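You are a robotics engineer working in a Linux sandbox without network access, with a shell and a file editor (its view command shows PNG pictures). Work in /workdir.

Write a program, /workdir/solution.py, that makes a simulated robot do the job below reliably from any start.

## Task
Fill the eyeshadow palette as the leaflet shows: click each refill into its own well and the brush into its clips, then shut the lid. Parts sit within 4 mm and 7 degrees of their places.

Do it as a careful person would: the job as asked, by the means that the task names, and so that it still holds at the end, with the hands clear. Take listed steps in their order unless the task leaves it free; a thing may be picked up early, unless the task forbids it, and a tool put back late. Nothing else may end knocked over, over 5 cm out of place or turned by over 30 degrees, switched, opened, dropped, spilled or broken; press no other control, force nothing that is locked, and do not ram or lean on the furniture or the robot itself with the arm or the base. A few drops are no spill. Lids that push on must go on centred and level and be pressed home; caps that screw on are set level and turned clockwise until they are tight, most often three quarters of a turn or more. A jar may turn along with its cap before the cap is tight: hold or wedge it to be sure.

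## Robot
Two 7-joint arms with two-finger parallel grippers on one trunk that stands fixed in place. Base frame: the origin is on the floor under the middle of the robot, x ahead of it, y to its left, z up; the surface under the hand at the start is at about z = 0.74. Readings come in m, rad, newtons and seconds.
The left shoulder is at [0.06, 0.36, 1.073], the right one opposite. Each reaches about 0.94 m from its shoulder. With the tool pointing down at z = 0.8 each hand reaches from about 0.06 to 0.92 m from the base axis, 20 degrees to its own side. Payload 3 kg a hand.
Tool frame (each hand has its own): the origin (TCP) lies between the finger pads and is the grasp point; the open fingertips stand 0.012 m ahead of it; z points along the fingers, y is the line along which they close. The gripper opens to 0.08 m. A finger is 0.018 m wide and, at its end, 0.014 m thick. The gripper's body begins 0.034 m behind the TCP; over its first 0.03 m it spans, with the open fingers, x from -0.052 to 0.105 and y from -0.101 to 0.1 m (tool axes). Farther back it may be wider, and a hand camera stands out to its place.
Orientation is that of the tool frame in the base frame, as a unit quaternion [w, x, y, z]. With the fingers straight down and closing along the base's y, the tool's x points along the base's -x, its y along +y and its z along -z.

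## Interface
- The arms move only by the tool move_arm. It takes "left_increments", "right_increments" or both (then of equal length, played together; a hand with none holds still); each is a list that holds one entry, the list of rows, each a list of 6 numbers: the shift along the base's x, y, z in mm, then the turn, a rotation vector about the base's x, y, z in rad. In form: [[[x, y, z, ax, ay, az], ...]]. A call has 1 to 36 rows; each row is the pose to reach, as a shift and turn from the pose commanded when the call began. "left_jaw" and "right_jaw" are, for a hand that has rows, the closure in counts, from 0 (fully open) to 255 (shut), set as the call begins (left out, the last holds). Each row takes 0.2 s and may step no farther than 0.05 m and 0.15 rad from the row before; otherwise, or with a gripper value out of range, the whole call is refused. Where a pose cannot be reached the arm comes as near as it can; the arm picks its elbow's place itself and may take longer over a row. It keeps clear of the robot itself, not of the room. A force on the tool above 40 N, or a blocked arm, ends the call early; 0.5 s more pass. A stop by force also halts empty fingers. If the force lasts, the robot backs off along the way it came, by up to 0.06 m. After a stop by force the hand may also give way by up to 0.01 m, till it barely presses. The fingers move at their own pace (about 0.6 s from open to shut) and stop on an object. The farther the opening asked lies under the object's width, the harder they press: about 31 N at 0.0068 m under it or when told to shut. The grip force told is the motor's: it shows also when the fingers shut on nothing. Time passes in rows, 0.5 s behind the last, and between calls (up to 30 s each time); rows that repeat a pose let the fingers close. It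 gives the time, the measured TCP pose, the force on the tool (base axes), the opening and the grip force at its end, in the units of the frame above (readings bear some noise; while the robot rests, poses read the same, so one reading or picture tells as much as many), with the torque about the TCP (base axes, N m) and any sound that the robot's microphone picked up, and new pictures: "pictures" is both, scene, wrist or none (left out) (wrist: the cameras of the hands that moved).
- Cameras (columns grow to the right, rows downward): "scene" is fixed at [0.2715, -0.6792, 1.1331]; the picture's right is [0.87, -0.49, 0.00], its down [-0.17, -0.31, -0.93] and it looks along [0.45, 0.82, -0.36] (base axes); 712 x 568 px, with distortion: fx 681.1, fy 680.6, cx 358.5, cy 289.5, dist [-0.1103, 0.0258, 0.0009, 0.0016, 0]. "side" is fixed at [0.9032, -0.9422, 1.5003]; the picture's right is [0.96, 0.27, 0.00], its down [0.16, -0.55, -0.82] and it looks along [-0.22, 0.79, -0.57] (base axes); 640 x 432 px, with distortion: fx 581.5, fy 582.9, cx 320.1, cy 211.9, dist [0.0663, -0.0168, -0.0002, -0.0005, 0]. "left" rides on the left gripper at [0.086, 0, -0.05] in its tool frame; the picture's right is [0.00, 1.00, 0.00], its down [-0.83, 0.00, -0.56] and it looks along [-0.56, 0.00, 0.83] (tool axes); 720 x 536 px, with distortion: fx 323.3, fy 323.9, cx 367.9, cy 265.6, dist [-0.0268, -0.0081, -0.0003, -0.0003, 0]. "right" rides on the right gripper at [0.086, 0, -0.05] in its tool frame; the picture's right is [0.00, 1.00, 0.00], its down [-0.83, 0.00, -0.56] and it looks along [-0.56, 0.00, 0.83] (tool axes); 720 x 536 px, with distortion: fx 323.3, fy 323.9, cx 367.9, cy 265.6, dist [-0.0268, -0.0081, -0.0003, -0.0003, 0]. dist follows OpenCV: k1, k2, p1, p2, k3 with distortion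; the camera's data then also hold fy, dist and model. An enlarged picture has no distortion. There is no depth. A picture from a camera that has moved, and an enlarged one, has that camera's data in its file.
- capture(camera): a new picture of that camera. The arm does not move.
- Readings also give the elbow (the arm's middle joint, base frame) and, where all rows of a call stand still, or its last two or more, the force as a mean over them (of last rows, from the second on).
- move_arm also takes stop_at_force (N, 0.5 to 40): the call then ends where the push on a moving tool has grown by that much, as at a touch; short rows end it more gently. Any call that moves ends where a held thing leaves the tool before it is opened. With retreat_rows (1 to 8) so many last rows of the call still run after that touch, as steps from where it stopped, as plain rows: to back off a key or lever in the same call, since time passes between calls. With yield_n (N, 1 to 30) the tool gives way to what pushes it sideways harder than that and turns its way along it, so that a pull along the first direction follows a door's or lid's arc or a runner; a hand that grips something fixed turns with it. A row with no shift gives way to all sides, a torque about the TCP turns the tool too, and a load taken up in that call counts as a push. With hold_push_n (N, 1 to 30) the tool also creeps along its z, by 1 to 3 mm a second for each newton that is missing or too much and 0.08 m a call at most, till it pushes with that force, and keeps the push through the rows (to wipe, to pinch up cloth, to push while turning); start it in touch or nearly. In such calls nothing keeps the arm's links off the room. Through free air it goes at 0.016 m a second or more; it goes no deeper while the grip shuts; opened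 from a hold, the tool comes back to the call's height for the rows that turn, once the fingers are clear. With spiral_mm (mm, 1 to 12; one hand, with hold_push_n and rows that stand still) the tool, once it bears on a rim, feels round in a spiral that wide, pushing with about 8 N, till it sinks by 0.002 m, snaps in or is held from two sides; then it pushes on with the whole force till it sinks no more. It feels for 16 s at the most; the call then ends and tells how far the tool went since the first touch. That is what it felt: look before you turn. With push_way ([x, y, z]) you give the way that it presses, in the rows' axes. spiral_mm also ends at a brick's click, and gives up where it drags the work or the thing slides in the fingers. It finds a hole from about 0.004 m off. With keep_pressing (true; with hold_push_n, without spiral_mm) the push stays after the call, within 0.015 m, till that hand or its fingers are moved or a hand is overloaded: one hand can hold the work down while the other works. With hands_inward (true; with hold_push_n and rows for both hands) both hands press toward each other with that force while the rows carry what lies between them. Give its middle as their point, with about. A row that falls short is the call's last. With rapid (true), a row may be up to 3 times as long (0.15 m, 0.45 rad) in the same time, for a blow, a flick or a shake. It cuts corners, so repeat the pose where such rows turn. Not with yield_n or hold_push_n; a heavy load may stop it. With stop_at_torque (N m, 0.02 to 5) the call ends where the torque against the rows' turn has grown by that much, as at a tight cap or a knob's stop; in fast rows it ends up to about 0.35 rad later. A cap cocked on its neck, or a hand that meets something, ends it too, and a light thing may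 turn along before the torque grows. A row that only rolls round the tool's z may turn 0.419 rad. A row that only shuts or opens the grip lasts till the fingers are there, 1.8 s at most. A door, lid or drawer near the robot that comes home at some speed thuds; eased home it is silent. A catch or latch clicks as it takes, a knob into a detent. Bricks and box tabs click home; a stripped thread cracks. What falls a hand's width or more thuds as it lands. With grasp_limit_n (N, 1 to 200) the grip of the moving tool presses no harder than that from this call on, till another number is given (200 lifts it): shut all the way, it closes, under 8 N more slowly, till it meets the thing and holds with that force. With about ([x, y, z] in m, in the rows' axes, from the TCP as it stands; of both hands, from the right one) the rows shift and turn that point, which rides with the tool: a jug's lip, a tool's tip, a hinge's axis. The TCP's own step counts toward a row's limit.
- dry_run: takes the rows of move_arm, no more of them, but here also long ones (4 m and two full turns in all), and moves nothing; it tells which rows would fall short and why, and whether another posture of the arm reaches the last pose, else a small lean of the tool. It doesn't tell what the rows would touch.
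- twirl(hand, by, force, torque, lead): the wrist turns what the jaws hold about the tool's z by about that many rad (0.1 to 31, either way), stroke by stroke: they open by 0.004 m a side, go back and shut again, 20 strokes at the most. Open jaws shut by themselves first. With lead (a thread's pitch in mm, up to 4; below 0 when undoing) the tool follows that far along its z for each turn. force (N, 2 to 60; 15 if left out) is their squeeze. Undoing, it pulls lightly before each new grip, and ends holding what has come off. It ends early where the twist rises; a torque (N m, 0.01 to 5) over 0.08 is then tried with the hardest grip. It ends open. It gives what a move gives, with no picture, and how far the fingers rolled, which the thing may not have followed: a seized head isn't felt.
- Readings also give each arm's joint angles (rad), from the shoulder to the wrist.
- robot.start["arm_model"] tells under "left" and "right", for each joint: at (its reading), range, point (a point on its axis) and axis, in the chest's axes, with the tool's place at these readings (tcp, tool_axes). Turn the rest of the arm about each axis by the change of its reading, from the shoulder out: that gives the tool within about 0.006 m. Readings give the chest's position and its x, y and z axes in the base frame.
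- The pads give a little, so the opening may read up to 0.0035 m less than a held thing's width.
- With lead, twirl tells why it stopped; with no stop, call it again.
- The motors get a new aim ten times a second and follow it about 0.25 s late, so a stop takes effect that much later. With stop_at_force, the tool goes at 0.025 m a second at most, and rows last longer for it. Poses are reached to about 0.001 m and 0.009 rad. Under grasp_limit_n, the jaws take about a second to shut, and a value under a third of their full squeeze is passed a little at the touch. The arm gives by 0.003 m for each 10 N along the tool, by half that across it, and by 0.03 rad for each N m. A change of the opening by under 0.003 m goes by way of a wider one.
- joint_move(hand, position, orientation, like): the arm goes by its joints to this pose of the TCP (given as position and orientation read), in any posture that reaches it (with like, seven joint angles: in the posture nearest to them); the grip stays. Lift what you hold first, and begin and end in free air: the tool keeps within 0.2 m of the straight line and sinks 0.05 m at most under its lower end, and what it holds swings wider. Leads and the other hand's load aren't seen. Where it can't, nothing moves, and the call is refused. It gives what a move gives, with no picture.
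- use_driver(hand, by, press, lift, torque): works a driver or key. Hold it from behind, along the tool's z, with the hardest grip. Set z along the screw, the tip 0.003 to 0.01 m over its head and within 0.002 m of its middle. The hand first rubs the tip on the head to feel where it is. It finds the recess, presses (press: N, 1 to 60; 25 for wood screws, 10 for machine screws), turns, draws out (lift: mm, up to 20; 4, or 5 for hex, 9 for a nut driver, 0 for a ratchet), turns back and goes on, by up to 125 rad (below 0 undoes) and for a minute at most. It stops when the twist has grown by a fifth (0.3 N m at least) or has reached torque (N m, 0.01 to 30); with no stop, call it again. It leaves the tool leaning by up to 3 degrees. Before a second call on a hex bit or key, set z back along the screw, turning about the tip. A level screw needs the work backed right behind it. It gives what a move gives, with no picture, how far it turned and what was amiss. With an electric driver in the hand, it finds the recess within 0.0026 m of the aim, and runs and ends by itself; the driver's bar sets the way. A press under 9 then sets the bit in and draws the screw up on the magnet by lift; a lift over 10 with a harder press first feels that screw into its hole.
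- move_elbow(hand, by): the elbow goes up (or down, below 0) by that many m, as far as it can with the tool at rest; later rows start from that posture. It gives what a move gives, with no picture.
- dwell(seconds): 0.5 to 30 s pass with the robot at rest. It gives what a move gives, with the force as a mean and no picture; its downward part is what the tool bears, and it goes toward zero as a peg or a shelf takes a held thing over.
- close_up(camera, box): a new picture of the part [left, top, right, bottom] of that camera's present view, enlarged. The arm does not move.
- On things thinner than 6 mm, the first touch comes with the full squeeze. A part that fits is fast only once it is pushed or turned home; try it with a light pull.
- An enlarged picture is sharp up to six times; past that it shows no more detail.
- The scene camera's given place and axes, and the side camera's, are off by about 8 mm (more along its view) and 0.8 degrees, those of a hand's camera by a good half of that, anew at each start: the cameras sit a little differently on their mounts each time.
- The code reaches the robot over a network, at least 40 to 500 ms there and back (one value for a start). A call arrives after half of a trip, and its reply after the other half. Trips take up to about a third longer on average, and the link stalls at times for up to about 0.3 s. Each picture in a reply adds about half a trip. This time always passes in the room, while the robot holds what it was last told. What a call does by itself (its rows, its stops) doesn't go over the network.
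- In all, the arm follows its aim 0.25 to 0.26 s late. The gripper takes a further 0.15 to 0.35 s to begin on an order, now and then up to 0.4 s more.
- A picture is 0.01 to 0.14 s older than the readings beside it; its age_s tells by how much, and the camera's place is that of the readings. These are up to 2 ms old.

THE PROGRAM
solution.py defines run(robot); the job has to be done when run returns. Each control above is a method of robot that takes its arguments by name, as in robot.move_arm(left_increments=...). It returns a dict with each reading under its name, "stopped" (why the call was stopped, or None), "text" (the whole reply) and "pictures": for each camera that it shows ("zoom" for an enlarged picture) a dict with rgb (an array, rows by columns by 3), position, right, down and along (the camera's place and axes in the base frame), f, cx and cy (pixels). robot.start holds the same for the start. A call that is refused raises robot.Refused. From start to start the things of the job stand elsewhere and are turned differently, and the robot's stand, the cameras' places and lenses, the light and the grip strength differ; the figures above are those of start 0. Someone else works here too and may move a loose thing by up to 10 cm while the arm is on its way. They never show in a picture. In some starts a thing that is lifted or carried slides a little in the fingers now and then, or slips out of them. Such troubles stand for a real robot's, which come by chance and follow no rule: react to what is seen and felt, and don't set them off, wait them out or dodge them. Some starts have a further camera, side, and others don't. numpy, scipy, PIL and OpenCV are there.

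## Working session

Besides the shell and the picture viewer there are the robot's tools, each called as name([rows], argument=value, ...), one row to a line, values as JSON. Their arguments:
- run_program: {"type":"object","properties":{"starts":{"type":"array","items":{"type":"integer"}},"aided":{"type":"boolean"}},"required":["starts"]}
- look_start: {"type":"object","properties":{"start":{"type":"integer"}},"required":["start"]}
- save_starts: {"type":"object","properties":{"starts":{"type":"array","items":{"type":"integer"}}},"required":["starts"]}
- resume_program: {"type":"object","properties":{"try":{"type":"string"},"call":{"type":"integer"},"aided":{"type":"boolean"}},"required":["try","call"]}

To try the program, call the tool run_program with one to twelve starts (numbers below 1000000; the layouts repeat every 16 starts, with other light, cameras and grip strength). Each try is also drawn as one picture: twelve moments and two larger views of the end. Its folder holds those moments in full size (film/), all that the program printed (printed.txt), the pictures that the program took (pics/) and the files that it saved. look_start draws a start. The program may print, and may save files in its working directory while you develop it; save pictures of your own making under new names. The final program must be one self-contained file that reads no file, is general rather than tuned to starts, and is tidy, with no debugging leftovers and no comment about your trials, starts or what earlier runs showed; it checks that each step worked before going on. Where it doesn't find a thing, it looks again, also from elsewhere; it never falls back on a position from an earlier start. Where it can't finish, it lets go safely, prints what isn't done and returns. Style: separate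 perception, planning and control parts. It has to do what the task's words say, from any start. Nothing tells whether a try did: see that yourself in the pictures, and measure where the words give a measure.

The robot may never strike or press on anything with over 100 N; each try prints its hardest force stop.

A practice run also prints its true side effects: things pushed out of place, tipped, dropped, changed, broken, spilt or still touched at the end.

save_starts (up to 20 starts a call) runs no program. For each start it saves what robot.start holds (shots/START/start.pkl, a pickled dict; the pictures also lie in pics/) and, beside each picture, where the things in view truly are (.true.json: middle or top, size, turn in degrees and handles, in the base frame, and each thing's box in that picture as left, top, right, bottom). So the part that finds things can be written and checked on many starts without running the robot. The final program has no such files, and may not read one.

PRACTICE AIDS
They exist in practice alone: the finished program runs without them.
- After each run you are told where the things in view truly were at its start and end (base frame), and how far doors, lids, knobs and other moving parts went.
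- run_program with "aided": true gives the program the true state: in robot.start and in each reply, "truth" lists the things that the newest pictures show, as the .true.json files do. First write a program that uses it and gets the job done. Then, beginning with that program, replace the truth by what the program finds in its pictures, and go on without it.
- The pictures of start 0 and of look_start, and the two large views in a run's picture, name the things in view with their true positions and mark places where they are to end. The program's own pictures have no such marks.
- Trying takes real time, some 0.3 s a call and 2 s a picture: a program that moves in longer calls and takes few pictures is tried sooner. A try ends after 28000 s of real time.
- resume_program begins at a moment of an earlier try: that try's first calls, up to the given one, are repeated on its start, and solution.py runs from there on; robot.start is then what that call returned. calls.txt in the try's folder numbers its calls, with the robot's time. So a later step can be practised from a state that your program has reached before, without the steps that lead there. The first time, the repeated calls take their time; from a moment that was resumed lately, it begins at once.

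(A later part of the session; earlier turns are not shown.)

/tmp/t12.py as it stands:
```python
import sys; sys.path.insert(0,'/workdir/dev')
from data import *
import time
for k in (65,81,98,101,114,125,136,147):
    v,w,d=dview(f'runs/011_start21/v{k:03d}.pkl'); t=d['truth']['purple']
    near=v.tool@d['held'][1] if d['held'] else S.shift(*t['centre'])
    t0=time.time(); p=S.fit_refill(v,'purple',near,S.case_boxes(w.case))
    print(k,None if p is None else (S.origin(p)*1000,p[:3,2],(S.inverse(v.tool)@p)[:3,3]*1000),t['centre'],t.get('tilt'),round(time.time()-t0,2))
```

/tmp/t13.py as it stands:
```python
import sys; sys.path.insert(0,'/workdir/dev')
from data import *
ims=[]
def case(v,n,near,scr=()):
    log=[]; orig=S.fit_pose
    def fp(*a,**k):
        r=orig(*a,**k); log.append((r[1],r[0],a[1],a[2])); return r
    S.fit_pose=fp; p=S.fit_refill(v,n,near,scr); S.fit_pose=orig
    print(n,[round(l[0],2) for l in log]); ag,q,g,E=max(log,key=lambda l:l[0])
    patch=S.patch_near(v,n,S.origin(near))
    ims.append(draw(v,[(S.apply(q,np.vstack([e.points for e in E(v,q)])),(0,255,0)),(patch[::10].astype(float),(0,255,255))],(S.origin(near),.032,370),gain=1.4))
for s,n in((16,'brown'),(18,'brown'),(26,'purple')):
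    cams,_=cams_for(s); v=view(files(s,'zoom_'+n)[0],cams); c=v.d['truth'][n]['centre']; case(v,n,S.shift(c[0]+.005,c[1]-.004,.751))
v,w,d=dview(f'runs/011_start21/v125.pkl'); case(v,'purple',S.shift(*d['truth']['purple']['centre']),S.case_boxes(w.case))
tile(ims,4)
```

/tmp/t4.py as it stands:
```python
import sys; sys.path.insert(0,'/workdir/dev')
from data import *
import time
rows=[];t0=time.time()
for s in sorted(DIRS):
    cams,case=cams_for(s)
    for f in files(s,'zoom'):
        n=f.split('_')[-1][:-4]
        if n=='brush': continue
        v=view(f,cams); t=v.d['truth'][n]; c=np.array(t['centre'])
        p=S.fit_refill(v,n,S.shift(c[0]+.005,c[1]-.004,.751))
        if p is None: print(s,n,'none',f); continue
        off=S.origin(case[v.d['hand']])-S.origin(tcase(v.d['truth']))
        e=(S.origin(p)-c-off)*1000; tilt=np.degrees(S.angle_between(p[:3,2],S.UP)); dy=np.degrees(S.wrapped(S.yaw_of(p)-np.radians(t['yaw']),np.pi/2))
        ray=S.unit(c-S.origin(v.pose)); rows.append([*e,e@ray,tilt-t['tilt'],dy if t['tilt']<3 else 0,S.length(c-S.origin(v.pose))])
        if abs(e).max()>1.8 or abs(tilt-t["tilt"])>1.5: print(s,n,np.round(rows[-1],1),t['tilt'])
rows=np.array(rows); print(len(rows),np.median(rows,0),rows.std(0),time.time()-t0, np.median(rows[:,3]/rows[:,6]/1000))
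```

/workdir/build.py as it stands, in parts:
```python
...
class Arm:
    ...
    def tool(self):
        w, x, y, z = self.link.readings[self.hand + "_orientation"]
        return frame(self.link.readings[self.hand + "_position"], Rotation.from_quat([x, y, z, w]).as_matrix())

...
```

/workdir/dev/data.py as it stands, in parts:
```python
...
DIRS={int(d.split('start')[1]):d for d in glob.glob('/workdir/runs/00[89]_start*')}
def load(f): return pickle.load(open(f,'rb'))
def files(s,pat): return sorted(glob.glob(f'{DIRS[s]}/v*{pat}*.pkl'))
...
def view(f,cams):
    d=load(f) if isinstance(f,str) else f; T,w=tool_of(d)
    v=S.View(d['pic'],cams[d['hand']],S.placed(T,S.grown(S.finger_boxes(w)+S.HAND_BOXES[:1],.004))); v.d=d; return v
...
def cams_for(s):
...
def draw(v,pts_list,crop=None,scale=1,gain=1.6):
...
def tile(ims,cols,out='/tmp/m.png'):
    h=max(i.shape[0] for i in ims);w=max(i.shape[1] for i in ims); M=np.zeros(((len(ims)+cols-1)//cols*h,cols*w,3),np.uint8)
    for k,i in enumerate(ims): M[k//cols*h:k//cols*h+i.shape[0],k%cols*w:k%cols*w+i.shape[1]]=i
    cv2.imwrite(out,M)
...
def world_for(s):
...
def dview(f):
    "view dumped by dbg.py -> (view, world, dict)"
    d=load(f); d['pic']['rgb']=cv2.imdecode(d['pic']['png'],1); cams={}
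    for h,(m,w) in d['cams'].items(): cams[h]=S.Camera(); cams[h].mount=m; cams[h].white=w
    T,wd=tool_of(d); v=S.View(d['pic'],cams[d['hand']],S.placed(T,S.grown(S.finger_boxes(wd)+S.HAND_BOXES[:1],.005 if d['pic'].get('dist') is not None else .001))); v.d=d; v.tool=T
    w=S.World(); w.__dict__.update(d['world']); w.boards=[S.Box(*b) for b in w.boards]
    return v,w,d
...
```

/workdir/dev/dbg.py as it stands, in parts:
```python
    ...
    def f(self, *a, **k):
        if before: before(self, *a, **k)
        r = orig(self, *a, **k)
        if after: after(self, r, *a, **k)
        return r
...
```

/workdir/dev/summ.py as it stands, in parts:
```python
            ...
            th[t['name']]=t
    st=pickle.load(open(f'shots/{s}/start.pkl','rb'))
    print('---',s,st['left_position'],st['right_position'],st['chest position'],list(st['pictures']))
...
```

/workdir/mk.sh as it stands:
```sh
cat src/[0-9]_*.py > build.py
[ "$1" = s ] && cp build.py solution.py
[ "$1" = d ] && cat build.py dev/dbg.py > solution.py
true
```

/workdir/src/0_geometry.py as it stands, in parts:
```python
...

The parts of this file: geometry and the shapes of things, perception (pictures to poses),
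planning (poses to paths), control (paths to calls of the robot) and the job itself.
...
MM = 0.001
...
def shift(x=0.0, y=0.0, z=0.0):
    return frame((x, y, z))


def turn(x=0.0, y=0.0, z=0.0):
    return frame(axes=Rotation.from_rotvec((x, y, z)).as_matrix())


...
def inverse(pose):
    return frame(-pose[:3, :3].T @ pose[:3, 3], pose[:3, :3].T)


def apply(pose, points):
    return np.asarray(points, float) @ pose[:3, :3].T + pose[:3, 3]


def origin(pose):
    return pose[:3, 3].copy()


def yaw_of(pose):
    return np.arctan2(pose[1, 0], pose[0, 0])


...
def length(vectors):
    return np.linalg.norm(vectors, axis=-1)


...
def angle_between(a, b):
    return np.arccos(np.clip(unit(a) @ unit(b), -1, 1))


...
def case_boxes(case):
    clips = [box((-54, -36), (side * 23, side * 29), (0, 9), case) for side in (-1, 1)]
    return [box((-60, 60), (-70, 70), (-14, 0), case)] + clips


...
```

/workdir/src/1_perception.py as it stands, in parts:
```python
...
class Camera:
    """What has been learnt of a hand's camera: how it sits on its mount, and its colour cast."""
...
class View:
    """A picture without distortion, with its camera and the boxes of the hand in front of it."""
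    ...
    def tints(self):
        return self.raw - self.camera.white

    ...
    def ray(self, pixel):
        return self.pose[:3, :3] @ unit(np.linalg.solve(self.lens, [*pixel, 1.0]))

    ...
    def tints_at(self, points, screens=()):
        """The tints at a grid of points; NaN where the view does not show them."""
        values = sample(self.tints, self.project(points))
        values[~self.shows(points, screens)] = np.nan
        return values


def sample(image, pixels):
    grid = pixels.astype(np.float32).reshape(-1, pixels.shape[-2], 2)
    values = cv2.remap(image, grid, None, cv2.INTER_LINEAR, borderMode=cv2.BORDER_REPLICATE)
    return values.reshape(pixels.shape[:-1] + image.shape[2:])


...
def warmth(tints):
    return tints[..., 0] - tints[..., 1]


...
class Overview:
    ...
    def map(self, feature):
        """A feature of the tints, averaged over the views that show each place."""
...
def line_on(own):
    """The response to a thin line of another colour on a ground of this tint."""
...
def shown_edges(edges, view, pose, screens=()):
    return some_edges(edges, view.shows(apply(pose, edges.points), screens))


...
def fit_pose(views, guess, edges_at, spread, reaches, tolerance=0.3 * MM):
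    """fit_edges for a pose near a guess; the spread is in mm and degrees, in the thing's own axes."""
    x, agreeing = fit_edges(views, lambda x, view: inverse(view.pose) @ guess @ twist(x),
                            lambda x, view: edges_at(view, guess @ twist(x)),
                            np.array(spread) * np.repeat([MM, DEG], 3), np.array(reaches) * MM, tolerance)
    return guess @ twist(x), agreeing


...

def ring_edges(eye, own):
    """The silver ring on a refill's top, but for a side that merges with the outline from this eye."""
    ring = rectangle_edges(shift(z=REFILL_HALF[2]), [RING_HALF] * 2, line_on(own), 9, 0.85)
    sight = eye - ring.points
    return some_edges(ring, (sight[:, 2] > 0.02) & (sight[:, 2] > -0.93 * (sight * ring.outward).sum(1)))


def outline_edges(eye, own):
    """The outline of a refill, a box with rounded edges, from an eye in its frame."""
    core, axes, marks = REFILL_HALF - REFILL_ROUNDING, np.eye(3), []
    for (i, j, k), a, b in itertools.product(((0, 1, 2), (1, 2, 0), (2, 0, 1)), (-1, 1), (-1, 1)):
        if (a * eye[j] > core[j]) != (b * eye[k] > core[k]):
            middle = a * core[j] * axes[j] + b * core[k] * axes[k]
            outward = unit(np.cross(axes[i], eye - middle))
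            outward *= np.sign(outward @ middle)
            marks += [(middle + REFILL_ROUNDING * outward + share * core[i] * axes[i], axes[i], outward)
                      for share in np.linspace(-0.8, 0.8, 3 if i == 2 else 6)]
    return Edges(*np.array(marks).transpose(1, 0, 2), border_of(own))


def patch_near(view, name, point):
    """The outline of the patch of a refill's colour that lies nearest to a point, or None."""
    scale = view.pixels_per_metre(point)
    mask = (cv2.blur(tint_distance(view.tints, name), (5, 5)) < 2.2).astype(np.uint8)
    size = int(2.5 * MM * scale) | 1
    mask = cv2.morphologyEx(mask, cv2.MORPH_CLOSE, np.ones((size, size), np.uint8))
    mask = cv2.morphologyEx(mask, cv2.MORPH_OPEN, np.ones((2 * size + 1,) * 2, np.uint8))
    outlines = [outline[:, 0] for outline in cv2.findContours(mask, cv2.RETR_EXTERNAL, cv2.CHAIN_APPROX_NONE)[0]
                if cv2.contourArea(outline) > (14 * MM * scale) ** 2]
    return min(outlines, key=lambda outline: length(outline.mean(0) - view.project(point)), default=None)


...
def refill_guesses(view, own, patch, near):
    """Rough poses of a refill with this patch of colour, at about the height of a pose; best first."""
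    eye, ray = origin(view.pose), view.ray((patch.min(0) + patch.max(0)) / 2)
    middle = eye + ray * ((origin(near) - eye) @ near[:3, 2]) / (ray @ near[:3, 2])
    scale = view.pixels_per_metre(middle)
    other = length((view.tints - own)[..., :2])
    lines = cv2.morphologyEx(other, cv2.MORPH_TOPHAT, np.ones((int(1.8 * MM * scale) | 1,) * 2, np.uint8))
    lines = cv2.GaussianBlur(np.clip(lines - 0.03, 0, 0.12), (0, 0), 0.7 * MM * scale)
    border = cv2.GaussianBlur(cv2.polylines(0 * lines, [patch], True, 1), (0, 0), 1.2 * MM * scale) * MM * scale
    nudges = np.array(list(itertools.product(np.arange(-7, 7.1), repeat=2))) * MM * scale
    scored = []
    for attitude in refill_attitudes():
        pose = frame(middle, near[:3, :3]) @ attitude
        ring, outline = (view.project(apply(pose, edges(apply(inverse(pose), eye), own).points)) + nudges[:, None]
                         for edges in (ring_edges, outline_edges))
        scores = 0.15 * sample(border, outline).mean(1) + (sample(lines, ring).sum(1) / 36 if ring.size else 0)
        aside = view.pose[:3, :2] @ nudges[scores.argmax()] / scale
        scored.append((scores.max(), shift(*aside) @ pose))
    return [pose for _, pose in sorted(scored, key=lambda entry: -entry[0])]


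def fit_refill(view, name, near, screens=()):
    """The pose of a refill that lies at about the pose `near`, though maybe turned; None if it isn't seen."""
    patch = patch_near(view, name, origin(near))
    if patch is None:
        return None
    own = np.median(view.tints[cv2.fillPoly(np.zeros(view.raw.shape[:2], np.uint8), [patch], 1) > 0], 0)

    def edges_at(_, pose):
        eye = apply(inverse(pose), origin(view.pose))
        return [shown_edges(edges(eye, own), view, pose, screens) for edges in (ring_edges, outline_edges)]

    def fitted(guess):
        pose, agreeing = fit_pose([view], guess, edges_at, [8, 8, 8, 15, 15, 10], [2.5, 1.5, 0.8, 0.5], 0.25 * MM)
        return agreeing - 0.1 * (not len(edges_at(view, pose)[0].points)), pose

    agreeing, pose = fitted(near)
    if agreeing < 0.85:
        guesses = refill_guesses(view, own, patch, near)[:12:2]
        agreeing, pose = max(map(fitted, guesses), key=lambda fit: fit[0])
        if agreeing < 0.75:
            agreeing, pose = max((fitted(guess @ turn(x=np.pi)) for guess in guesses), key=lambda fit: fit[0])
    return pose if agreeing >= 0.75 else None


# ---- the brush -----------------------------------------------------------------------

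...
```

View /tmp/m.png

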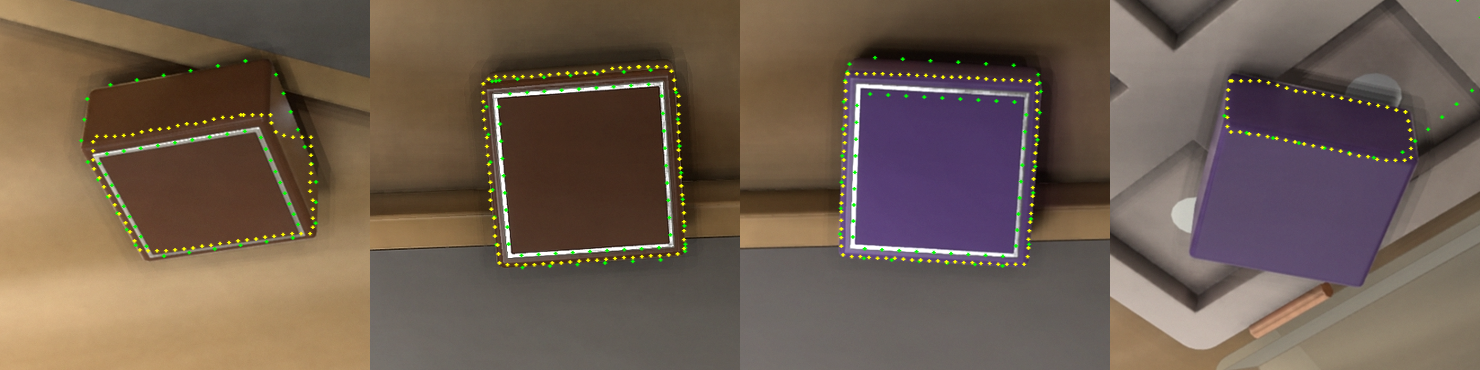

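```bash
cd /workdir && python3 - <<'E'
p='src/1_perception.py'; s=open(p).read()
a=s.index('def fit_refill('); b=s.index('# ---- the brush ---')
new='''def fit_refill_to(view, patch, near, screens):
    """The pose of a refill with this patch of colour, from its ring or else from its outline too."""
    own = np.median(view.tints[cv2.fillPoly(np.zeros(view.raw.shape[:2], np.uint8), [patch], 1) > 0], 0)

    def edges_at(_, pose):
        eye = apply(inverse(pose), origin(view.pose))
        ring, outline = (shown_edges(edges(eye, own), view, pose, screens) for edges in (ring_edges, outline_edges))
        return [ring] if len(ring.points) == 4 * RING_MARKS else [ring, outline]

    def fitted(guess):
        pose, agreeing = fit_pose([view], guess, edges_at, [8, 8, 8, 15, 15, 10], [2.5, 1.5, 0.8, 0.5], 0.22 * MM)
        return agreeing - 0.05 * len(edges_at(view, pose)[0].points[:1] + [0]) ** 0 * 0, pose

    agreeing, pose = fitted(near)
    if agreeing < 0.9:
        guesses = refill_guesses(view, own, patch, near)[:12:2]
        agreeing, pose = max(map(fitted, guesses), key=lambda fit: fit[0])
        if agreeing < 0.8:
            agreeing, pose = max((fitted(guess @ turn(x=np.pi)) for guess in guesses), key=lambda fit: fit[0])
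    return pose if agreeing >= 0.8 else None


def fit_refill(view, name, near, screens=()):
    """The pose of a refill that lies at about the pose `near`, though maybe turned; None if it isn't seen."""
    for latitude in (2.2, 3.4):
        patch = patch_near(view, name, origin(near), latitude)
        pose = None if patch is None else fit_refill_to(view, patch, near, screens)
        if pose is not None:
            return pose
    return None


'''.replace("agreeing - 0.05 * len(edges_at(view, pose)[0].points[:1] + [0]) ** 0 * 0, pose","agreeing, pose")
s=s[:a]+new+s[b:]
s=s.replace("def patch_near(view, name, point):","def patch_near(view, name, point, latitude):").replace("(5, 5)) < 2.2)","(5, 5)) < latitude)")
s=s.replace("line_on(own), 9, 0.85)","line_on(own), RING_MARKS, 0.85)").replace("3 if i == 2 else 6)]","2 if i == 2 else 4)]").replace("> -0.93 *","> -0.8 *")
s=s.replace("def ring_edges(eye, own):","RING_MARKS = 9\n\n\ndef ring_edges(eye, own):").replace("sample(lines, ring).sum(1) / 36","sample(lines, ring).sum(1) / (4 * RING_MARKS)")
open(p,'w').write(s)
E
sh mk.sh; python3 /tmp/t4.py; python3 /tmp/t12.py
```

```text
19 brown [-2.8 -0.1  0.1 -2.3 12.6 -2.1  0.3] 0
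22 pink [ 1.5  0.4 -0.8  1.5  1.7 -0.1  0.2] 0
96 [ 0.007  0.043  0.479 -0.402  0.138  0.     0.241] [0.591 0.423 0.42  0.554 1.286 0.417 0.013] 41.33866333961487 -0.0016785488928553584
65 (array([701.049, -93.46 , 781.971]), array([0.005, 0.005, 1.   ]), array([-0.713,  0.236,  9.828])) [0.701, -0.094, 0.783] 0 0.04
81 (array([700.976, -95.944, 778.3  ]), array([0.006, 0.007, 1.   ]), array([ 0.581,  0.364, 11.699])) [0.701, -0.096, 0.779] 1 0.04
98 (array([701.019, -94.555, 780.547]), array([-0.005,  0.006,  1.   ]), array([-0.498,  0.258, 11.548])) [0.701, -0.095, 0.78] 1 0.05
101 None [0.705, -0.093, 0.77] 28 0.95
114 (array([695.102, -67.623, 759.802]), array([-0.005, -0.011, -1.   ]), array([-9.781,  2.484, 82.256])) [0.695, -0.068, 0.761] 180 0.58
125 (array([695.298, -67.461, 760.683]), array([ 0.017, -0.029, -0.999]), array([-6.889, -0.301, 77.794])) [0.695, -0.068, 0.761] 180 0.99
136 (array([695.554, -67.492, 759.654]), array([-0.003,  0.003, -1.   ]), array([-11.064,  -1.012,  78.654])) [0.695, -0.068, 0.761] 180 0.46
147 (array([695.179, -67.724, 760.443]), array([ 0.018, -0.029, -0.999]), array([-7.041,  0.117, 79.734])) [0.695, -0.068, 0.761] 180 0.97
```

```bash
cd /workdir && python3 - <<'E'
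s=open('/tmp/t13.py').read()
a=s.index("for s,n in(("); s=s[:a].replace("S.origin(near))\n    ims","S.origin(near),2.2)\n    ims").replace("[round(l[0],2) for l in log]","[(float(round(l[0],2)),round(np.degrees(S.angle_between(l[1][:3,2],S.UP)))) for l in log]").replace("370","490")+'''
for s,n in((19,'brown'),(22,'pink')):
    cams,_=cams_for(s); v=view(files(s,'zoom_'+n)[0],cams); c=v.d['truth'][n]['centre']; case(v,n,S.shift(c[0]+.005,c[1]-.004,.751))
v,w,d=dview(f'runs/011_start21/v101.pkl'); case(v,'purple',v.tool@d['held'][1],S.case_boxes(w.case))
tile(ims,3)
'''
open('/tmp/t13.py','w').write(s)
E
python3 /tmp/t13.py
```

```text
brown [(0.77, 0), (0.77, 1), (0.47, 27), (0.81, 13), (0.69, 22), (0.81, 13), (0.77, 1)]
pink [(1.0, 2)]
purple [(0.84, 26), (0.4, 1), (0.21, 1), (0.21, 1), (0.21, 1), (0.21, 1), (0.21, 1), (0.4, 179), (0.4, 179), (0.4, 179), (0.4, 179), (0.4, 179), (0.4, 179), (0.82, 26), (0.4, 1), (0.21, 1), (0.21, 1), (0.21, 1), (0.21, 1), (0.21, 1), (0.4, 179), (0.4, 179), (0.4, 179), (0.4, 179), (0.4, 179), (0.4, 179)]
```

View /tmp/m.png

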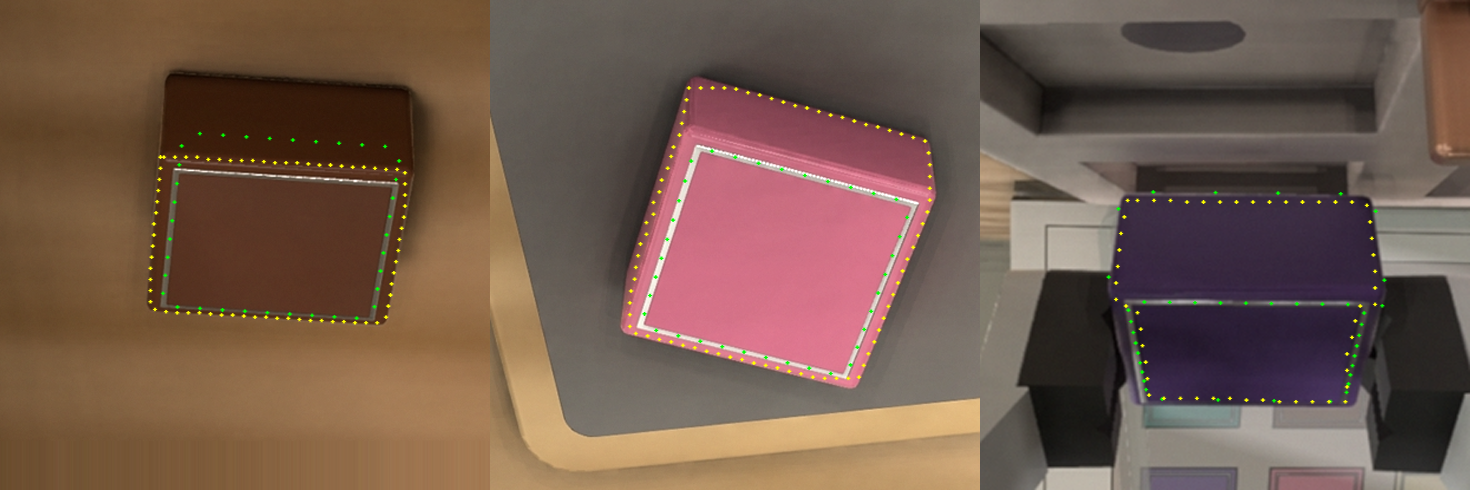

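```bash
cd /workdir && python3 - <<'E'
p='src/1_perception.py'; s=open(p).read()
a=s.index('    def fitted(guess):'); b=s.index('def fit_refill(view')
s=s[:a]+'''    def fitted(guess):
        pose, agreeing = fit_pose([view], guess, edges_at, [8, 8, 8, 15, 15, 10], [2.5, 1.5, 0.8, 0.5], 0.22 * MM)
        needed = 0.75 if 0 < len(edges_at(view, pose)[0].points) < 4 * RING_MARKS else 0.85
        return (agreeing - needed) / (1 - needed), pose

    fits = [fitted(near)]
    if fits[0][0] < 0.5:
        guesses = refill_guesses(view, own, patch, near)[:12:2]
        fits += [fitted(guess) for guess in guesses]
        if max(merit for merit, _ in fits) < 0:
            fits += [fitted(guess @ turn(x=np.pi)) for guess in guesses]
    merit, pose = max(fits, key=lambda fit: fit[0])
    return pose if merit >= 0 else None


'''+s[b:]
s=s.replace('''    eye, ray = origin(view.pose), view.ray((patch.min(0) + patch.max(0)) / 2)
    middle = eye + ray * ((origin(near) - eye) @ near[:3, 2]) / (ray @ near[:3, 2])
''','''    eye = origin(view.pose)
    middle = eye + view.ray((patch.min(0) + patch.max(0)) / 2) * length(origin(near) - eye)
''').replace("at about the height of a pose; best first","about as far off as a pose; best first")
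open(p,'w').write(s)
E
sh mk.sh; python3 /tmp/t4.py; python3 /tmp/t12.py; cat > /tmp/t14.py <<'E'
import sys; sys.path.insert(0,'/workdir/dev')
from data import *
for k in (65,81,98,101):
    v,w,d=dview(f'runs/011_start21/v{k:03d}.pkl'); near=v.tool@d['held'][1]
    if k==101: near=S.shift(.7042,-.0923,.7696)@S.turn(y=-.47)
    p0=S.fit_refill(v,'purple',near); out=[]
    for dx,dz,dp in((5,0,0),(-5,0,0),(0,4,0),(0,-4,0),(0,0,15),(0,0,-15),(4,3,25),(-4,3,-25),(-3,-3,20),(2,2,-8)):
        g=v.tool@S.shift(dx/1e3,0,dz/1e3)@S.turn(y=np.radians(dp))@S.inverse(v.tool)@p0
        p=S.fit_refill(v,'purple',g)
        out.append('None' if p is None else f'{S.length(S.origin(p)-S.origin(p0))*1e3:.1f}/{np.degrees(S.angle_between(p[:3,2],p0[:3,2])):.0f}')
    print(k,out)
E
python3 /tmp/t14.py
```

```text
22 pink [ 1.5  0.4 -0.8  1.5  1.7 -0.1  0.2] 0
96 [ 0.027  0.036  0.436 -0.344  0.145  0.     0.241] [0.518 0.423 0.414 0.511 0.223 0.362 0.013] 39.07444095611572 -0.0014304771916251046
65 (array([701.049, -93.46 , 781.971]), array([0.005, 0.005, 1.   ]), array([-0.713,  0.236,  9.828])) [0.701, -0.094, 0.783] 0 0.04
81 (array([700.976, -95.944, 778.3  ]), array([0.006, 0.007, 1.   ]), array([ 0.581,  0.364, 11.699])) [0.701, -0.096, 0.779] 1 0.04
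98 (array([701.019, -94.555, 780.547]), array([-0.005,  0.006,  1.   ]), array([-0.498,  0.258, 11.548])) [0.701, -0.095, 0.78] 1 0.04
101 (array([704.119, -92.336, 769.742]), array([-0.468, -0.025,  0.883]), array([-0.336,  0.421, 11.339])) [0.705, -0.093, 0.77] 28 0.39
114 (array([695.243, -67.606, 759.669]), array([-0.003, -0.019, -1.   ]), array([-9.906,  2.512, 82.403])) [0.695, -0.068, 0.761] 180 0.54
125 (array([695.306, -67.466, 760.672]), array([ 0.017, -0.029, -0.999]), array([-6.898, -0.301, 77.805])) [0.695, -0.068, 0.761] 180 1.13
136 (array([695.326, -67.373, 759.859]), array([-0.005, -0.012, -1.   ]), array([-10.85 ,  -0.908,  78.426])) [0.695, -0.068, 0.761] 180 0.56
147 (array([695.189, -67.73 , 760.433]), array([ 0.017, -0.029, -0.999]), array([-7.052,  0.117, 79.746])) [0.695, -0.068, 0.761] 180 1.18
65 ['0.0/0', '0.0/0', '0.0/0', '0.0/0', '0.0/0', '0.0/0', '0.2/1', '0.2/1', '0.2/0', '0.0/0']
81 ['0.0/0', '0.0/0', '0.0/0', '0.0/0', '0.0/0', '0.0/0', '0.0/0', '0.1/0', '0.0/0', '0.0/0']
98 ['0.0/0', '0.0/0', '0.0/0', '0.0/0', '0.0/0', '0.0/0', '0.0/0', '0.1/0', '0.0/0', '0.0/0']
101 ['0.0/0', '0.0/0', '0.0/0', '0.0/0', '0.0/0', '0.0/0', '0.1/0', '0.0/0', '0.0/0', '0.0/0']
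```

```bash
cd /workdir && ls runs/011_start21/film shots 2>/dev/null | tr '\n' ' '; python3 - <<'E'
import cv2,glob,numpy as np
fs=sorted(glob.glob('/workdir/runs/011_start21/film/*'))
print([ (f.split('/')[-1],cv2.imread(f).shape) for f in fs[-3:]])
E
sed -n 203,212p runs/011_start21/calls.txt
```

```text
runs/011_start21/film: 00_0s.png 01_30s.png 02_47s.png 03_79s.png 04_101s.png 05_134s.png 06_158s.png 07_198s.png 08_235s.png 09_295s.png 10_351s.png 11_428s.png  shots: 0 1 10 11 12 13 14 15 2 3 4 5 6 7 8 9 [('09_295s.png', (400, 640, 3)), ('10_351s.png', (400, 640, 3)), ('11_428s.png', (400, 640, 3))]
203 413.4 s move_arm
204 413.5 s capture
205 416.8 s move_arm
206 417.1 s capture
207 421.9 s move_arm
208 425.0 s move_arm
209 428.0 s move_arm
```

View /workdir/runs/011_start21/film.png

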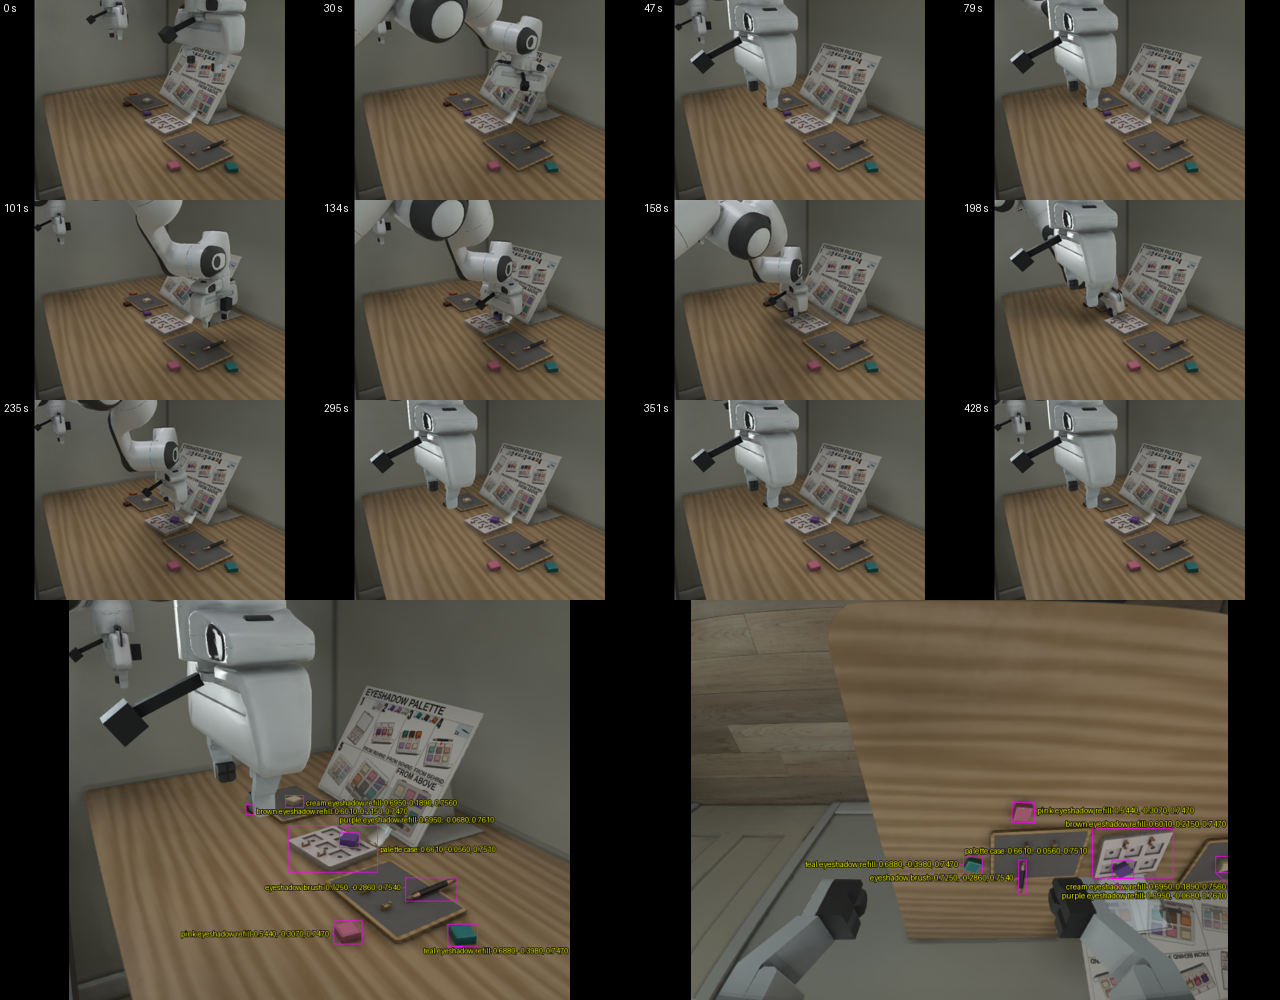

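```bash
cd /workdir && python3 - <<'E'
import sys,glob; sys.path.insert(0,'dev')
from data import *
for f in sorted(glob.glob('runs/011_start21/v*.pkl')):
    d=load(f); r=d['reading']; h=d['hand']; n=int(f[-7:-4])
    if h=='left' and (n<60 and n%3==0 or n>90) and d['pic'].get('dist') is not None or n in(43,98,204,206) : print(n,h,np.array(r[h+'_position']),np.array(r[h+'_elbow']),np.array(r[h+'_joint angles']).round(2))
st=load('shots/5/start.pkl'); m=st['arm_model']['left']
print(m.keys() if isinstance(m,dict) else m)
for k,v in m.items(): print(k,v)
E
```

```text
3 left [0.549 0.269 1.118] [0.122 0.348 1.394] [ 0.22 -0.06 -0.05  1.98  0.03  1.42  0.16]
43 left [0.687 0.203 0.839] [0.293 0.294 1.289] [ 0.29  0.58 -0.05  1.91  0.14  0.57 -0.63]
98 left [ 0.699 -0.095  0.792] [0.311 0.17  1.148] [ 0.65  1.08 -0.02  1.13 -0.11  0.83  0.86]
105 left [0.551 0.272 1.118] [0.122 0.348 1.393] [ 0.19 -0.06 -0.02  1.98  0.03  1.41  0.16]
107 left [0.66  0.327 1.08 ] [0.181 0.35  1.378] [ 0.13  0.13 -0.08  1.89  0.01  1.07  0.05]
121 left [0.658 0.42  1.061] [0.211 0.358 1.361] [ 0.13  0.23 -0.21  1.79 -0.12  1.23 -0.82]
123 left [0.62  0.098 1.06 ] [0.255 0.278 1.322] [ 0.41  0.44 -0.02  1.44  0.14  1.59  0.07]
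127 left [0.55  0.272 1.12 ] [0.122 0.353 1.392] [ 0.35 -0.06 -0.19  1.98  0.03  1.42  0.16]
129 left [0.661 0.331 1.08 ] [0.179 0.344 1.373] [ 0.28  0.13 -0.24  1.89  0.03  1.08  0.03]
143 left [0.66  0.419 1.059] [0.211 0.344 1.36 ] [ 0.3   0.24 -0.39  1.79 -0.07  1.22 -0.85]
145 left [0.62  0.1   1.061] [0.246 0.263 1.323] [ 0.58  0.45 -0.24  1.44  0.21  1.6   0.01]
149 left [0.55 0.27 1.12] [0.122 0.355 1.392] [ 0.55 -0.07 -0.37  1.98  0.02  1.42  0.17]
151 left [0.659 0.331 1.081] [0.18  0.34  1.375] [ 0.45  0.14 -0.42  1.89  0.06  1.08  0.01]
165 left [0.658 0.418 1.06 ] [0.212 0.328 1.361] [ 0.5   0.26 -0.61  1.79 -0.    1.22 -0.9 ]
167 left [0.622 0.102 1.06 ] [0.241 0.245 1.318] [ 0.74  0.48 -0.45  1.44  0.3   1.61 -0.04]
171 left [0.549 0.268 1.118] [0.124 0.363 1.391] [ 0.86 -0.08 -0.66  1.99 -0.01  1.41  0.2 ]
173 left [0.661 0.328 1.079] [0.182 0.321 1.373] [ 0.73  0.17 -0.71  1.89  0.12  1.07 -0.03]
187 left [0.659 0.421 1.06 ] [0.216 0.299 1.351] [ 0.78  0.36 -0.95  1.79  0.12  1.22 -0.98]
189 left [0.62  0.1   1.059] [0.227 0.211 1.311] [ 0.98  0.55 -0.78  1.44  0.45  1.64 -0.14]
193 left [0.55  0.271 1.12 ] [0.126 0.382 1.389] [ 1.28 -0.13 -1.07  1.98 -0.07  1.42  0.25]
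195 left [0.661 0.33  1.082] [0.18  0.285 1.366] [ 1.1   0.28 -1.14  1.88  0.3   1.11 -0.15]
204 right [ 0.66  -0.348  1.061] [ 0.223 -0.423  1.349] [-0.78  0.37  0.96  1.76 -0.44  1.32 -0.49]
206 right [ 0.681 -0.05   1.059] [ 0.308 -0.33   1.283] [-0.12  0.69  0.83  1.3  -0.44  1.44  0.49]
dict_keys(['at', 'range', 'point', 'axis', 'slides', 'tcp', 'tool_axes'])
at [0.1789, 0.03665, 0.08378, 1.99334, -0.00349, 1.11177, 0.26424]
range [[-2.86234, 2.86234], [-1.72788, 1.72788], [-2.86234, 2.86234], [0.10472, 3.03687], [-2.86234, 2.86234], [-0.57596, 3.12414], [-3.64774, 2.07694]]
point [[0.06, 0.36, 0.0], [0.06, 0.36, 0.0], [0.0714, 0.3579, 0.3158], [0.151, 0.3365, 0.3128], [0.5187, 0.2373, 0.2166], [0.5187, 0.2373, 0.2166], [0.6036, 0.2144, 0.1096]]
axis [[0.0, 0.0, -1.0], [0.1779, 0.984, 0.0], [-0.0361, 0.0065, -0.9993], [0.2597, 0.9657, -0.0031], [-0.8654, 0.2341, 0.4431], [0.2612, 0.9653, 0.0], [0.0001, 0.0, 1.0]]
slides [False, False, False, False, False, False, False]
tcp [0.6036, 0.2144, 0.0096]
tool_axes [[-1.0, -0.0001, 0.0001], [-0.0001, 1.0, 0.0], [-0.0001, 0.0, -1.0]]
```

```bash
cd /workdir && python3 - <<'E'
import sys,glob; sys.path.insert(0,'dev')
from data import *
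ims=[]
for s in range(16):
    st=load(f'shots/{s}/start.pkl'); p=st['pictures']['scene']
    v=S.View(p,S.Camera(),[]); v.d=dict(pic=p)
    L=lambda a,b:np.linspace(a,b,25)
    pts=[(L([.4,.65,.74],[1.1,.65,.74]),(0,0,255)),(L([1.1,-.5,.74],[1.1,.65,.74]),(0,0,255)),(L([1.1,.65,.74],[1.1,.65,1.2]),(0,255,0))]
    im=draw(v,pts,None,370/p['rgb'].shape[1],1.3); cv2.putText(im,str(s),(3,16),0,.55,(0,255,255),1); ims.append(im)
tile(ims,4)
E
```

```text
(no output)
```

View /tmp/m.png

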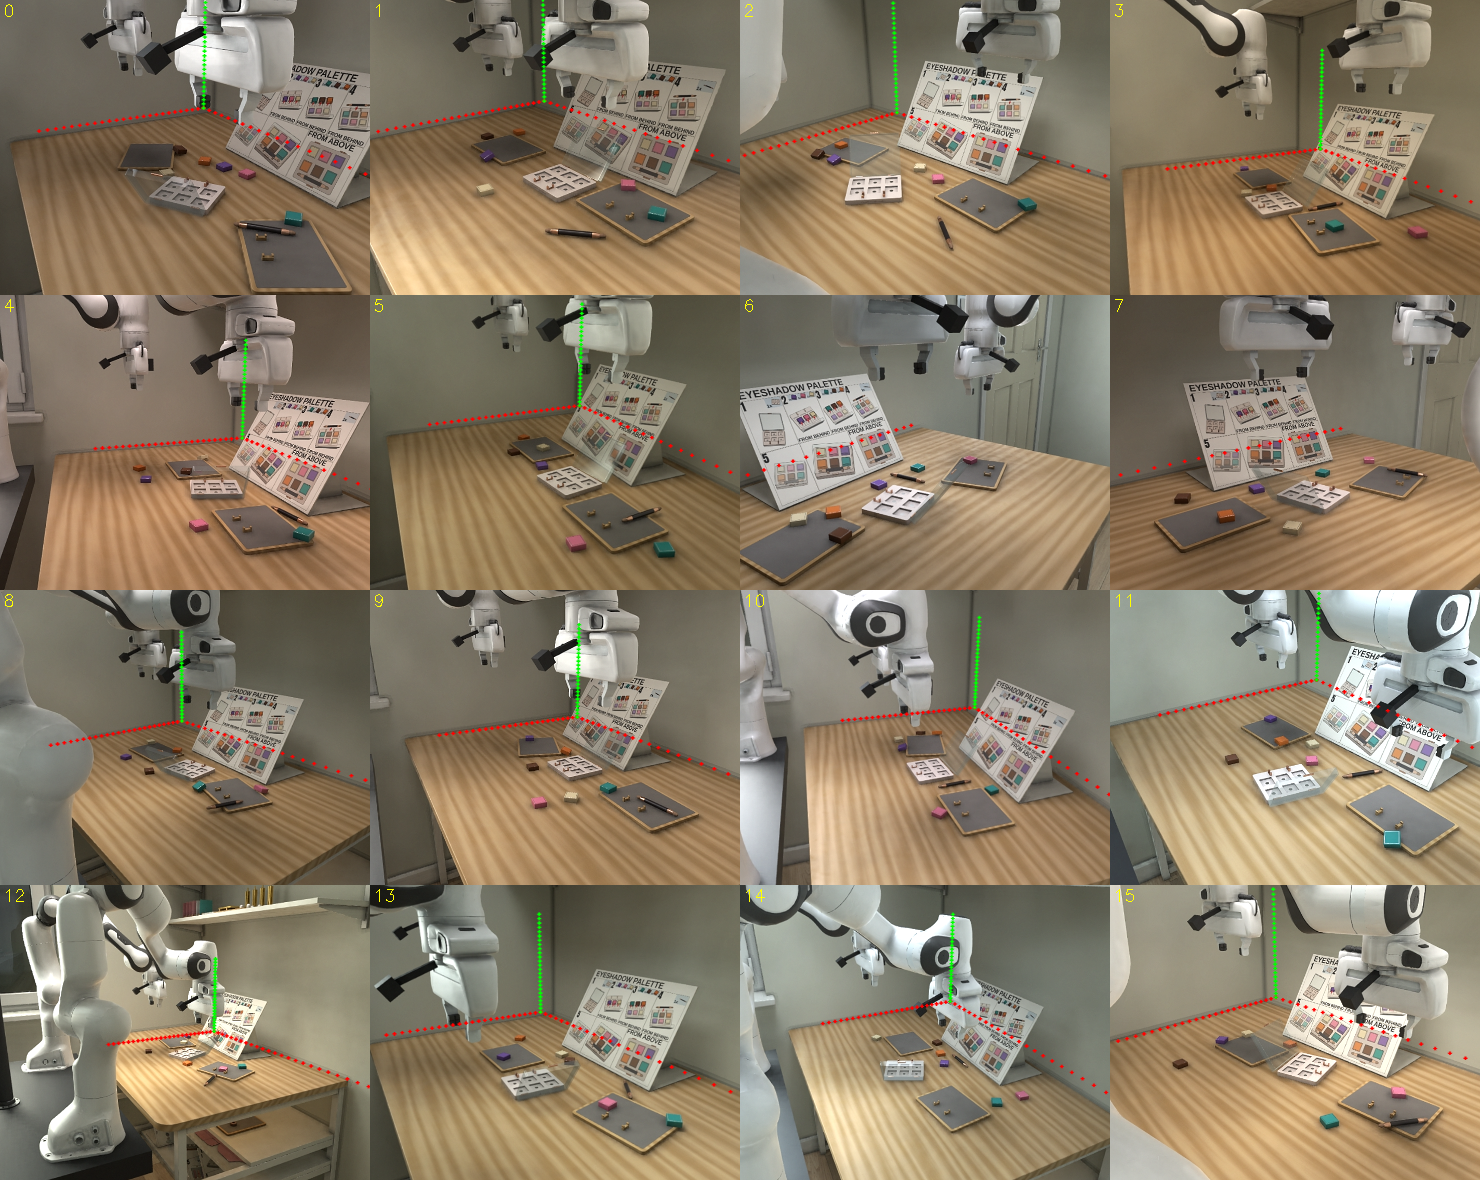

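```bash
cd /workdir && cat > /tmp/t15.py <<'E'
import sys,glob; sys.path.insert(0,'dev')
from data import *
for s in sorted(DIRS):
    cams,_=cams_for(s); w=world_for(s); vs=[view(f,cams) for f in files(s,'sv')]; vs=[v for v in vs if v.d['hand']=='left']
    ys=np.arange(.45,.9,.002); out=[]
    for x0 in(.5,.7):
        X,Y=np.meshgrid(np.arange(x0-.05,x0+.05,.004),ys); P=np.dstack([X,Y,0*X+.74])
        with np.errstate(all='ignore'):
            import warnings; warnings.simplefilter('ignore')
            t=np.nanmean([S.warmth(v.tints_at(P)) for v in vs],axis=(0,2))
        g=t[:-6]-t[6:]; g[ys[:-6]<.52]=0; out.append(ys[np.nanargmax(g)+3])
    ymax=max(p[1,3] for p in w.loose.values()); ymin=min(p[1,3] for p in w.loose.values())
    print(s%16,np.round(out,2),'leaflet',w.leaflet[:2,3].round(2),round(np.degrees(S.yaw_of(w.leaflet))),'case',w.case[:2,3].round(2),'parts y',round(ymin,2),round(ymax,2))
E
python3 /tmp/t15.py
```

```text
0 [0.58 0.58] leaflet [ 0.87 -0.03] 0 case [ 0.62 -0.04] parts y -0.24 0.22
1 [0.64 0.63] leaflet [ 0.8  -0.03] 3 case [ 0.65 -0.02] parts y -0.27 0.39
2 [0.73 0.73] leaflet [0.82 0.1 ] 2 case [0.56 0.13] parts y -0.2 0.44
3 [0.72 0.78] leaflet [0.82 0.14] 0 case [0.6  0.16] parts y -0.16 0.54
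4 [0.63 0.63] leaflet [0.82 0.01] 0 case [0.68 0.03] parts y -0.3 0.36
5 [0.59 0.59] leaflet [0.81 0.06] -1 case [ 0.66 -0.06] parts y -0.4 0.34
6 [0.68 0.68] leaflet [0.82 0.06] -1 case [0.63 0.08] parts y -0.24 0.28
7 [0.68 0.68] leaflet [0.82 0.05] -1 case [0.63 0.1 ] parts y -0.23 0.35
8 [0.69 0.69] leaflet [0.81 0.04] -2 case [0.68 0.08] parts y -0.2 0.42
9 [0.63 0.63] leaflet [0.85 0.13] -5 case [0.71 0.02] parts y -0.29 0.33
10 [0.58 0.58] leaflet [ 0.81 -0.07] 1 case [ 0.63 -0.01] parts y -0.26 0.32
11 [0.68 0.68] leaflet [0.8  0.02] 4 case [0.55 0.04] parts y -0.26 0.39
12 [0.73 0.78] leaflet [0.8  0.22] -4 case [0.63 0.2 ] parts y -0.15 0.49
13 [0.58 0.58] leaflet [ 0.93 -0.03] 0 case [ 0.68 -0.04] parts y -0.38 0.32
14 [0.68 0.68] leaflet [0.83 0.07] 0 case [0.57 0.1 ] parts y -0.23 0.41
15 [0.68 0.68] leaflet [0.83 0.11] 0 case [0.71 0.08] parts y -0.24 0.4
```

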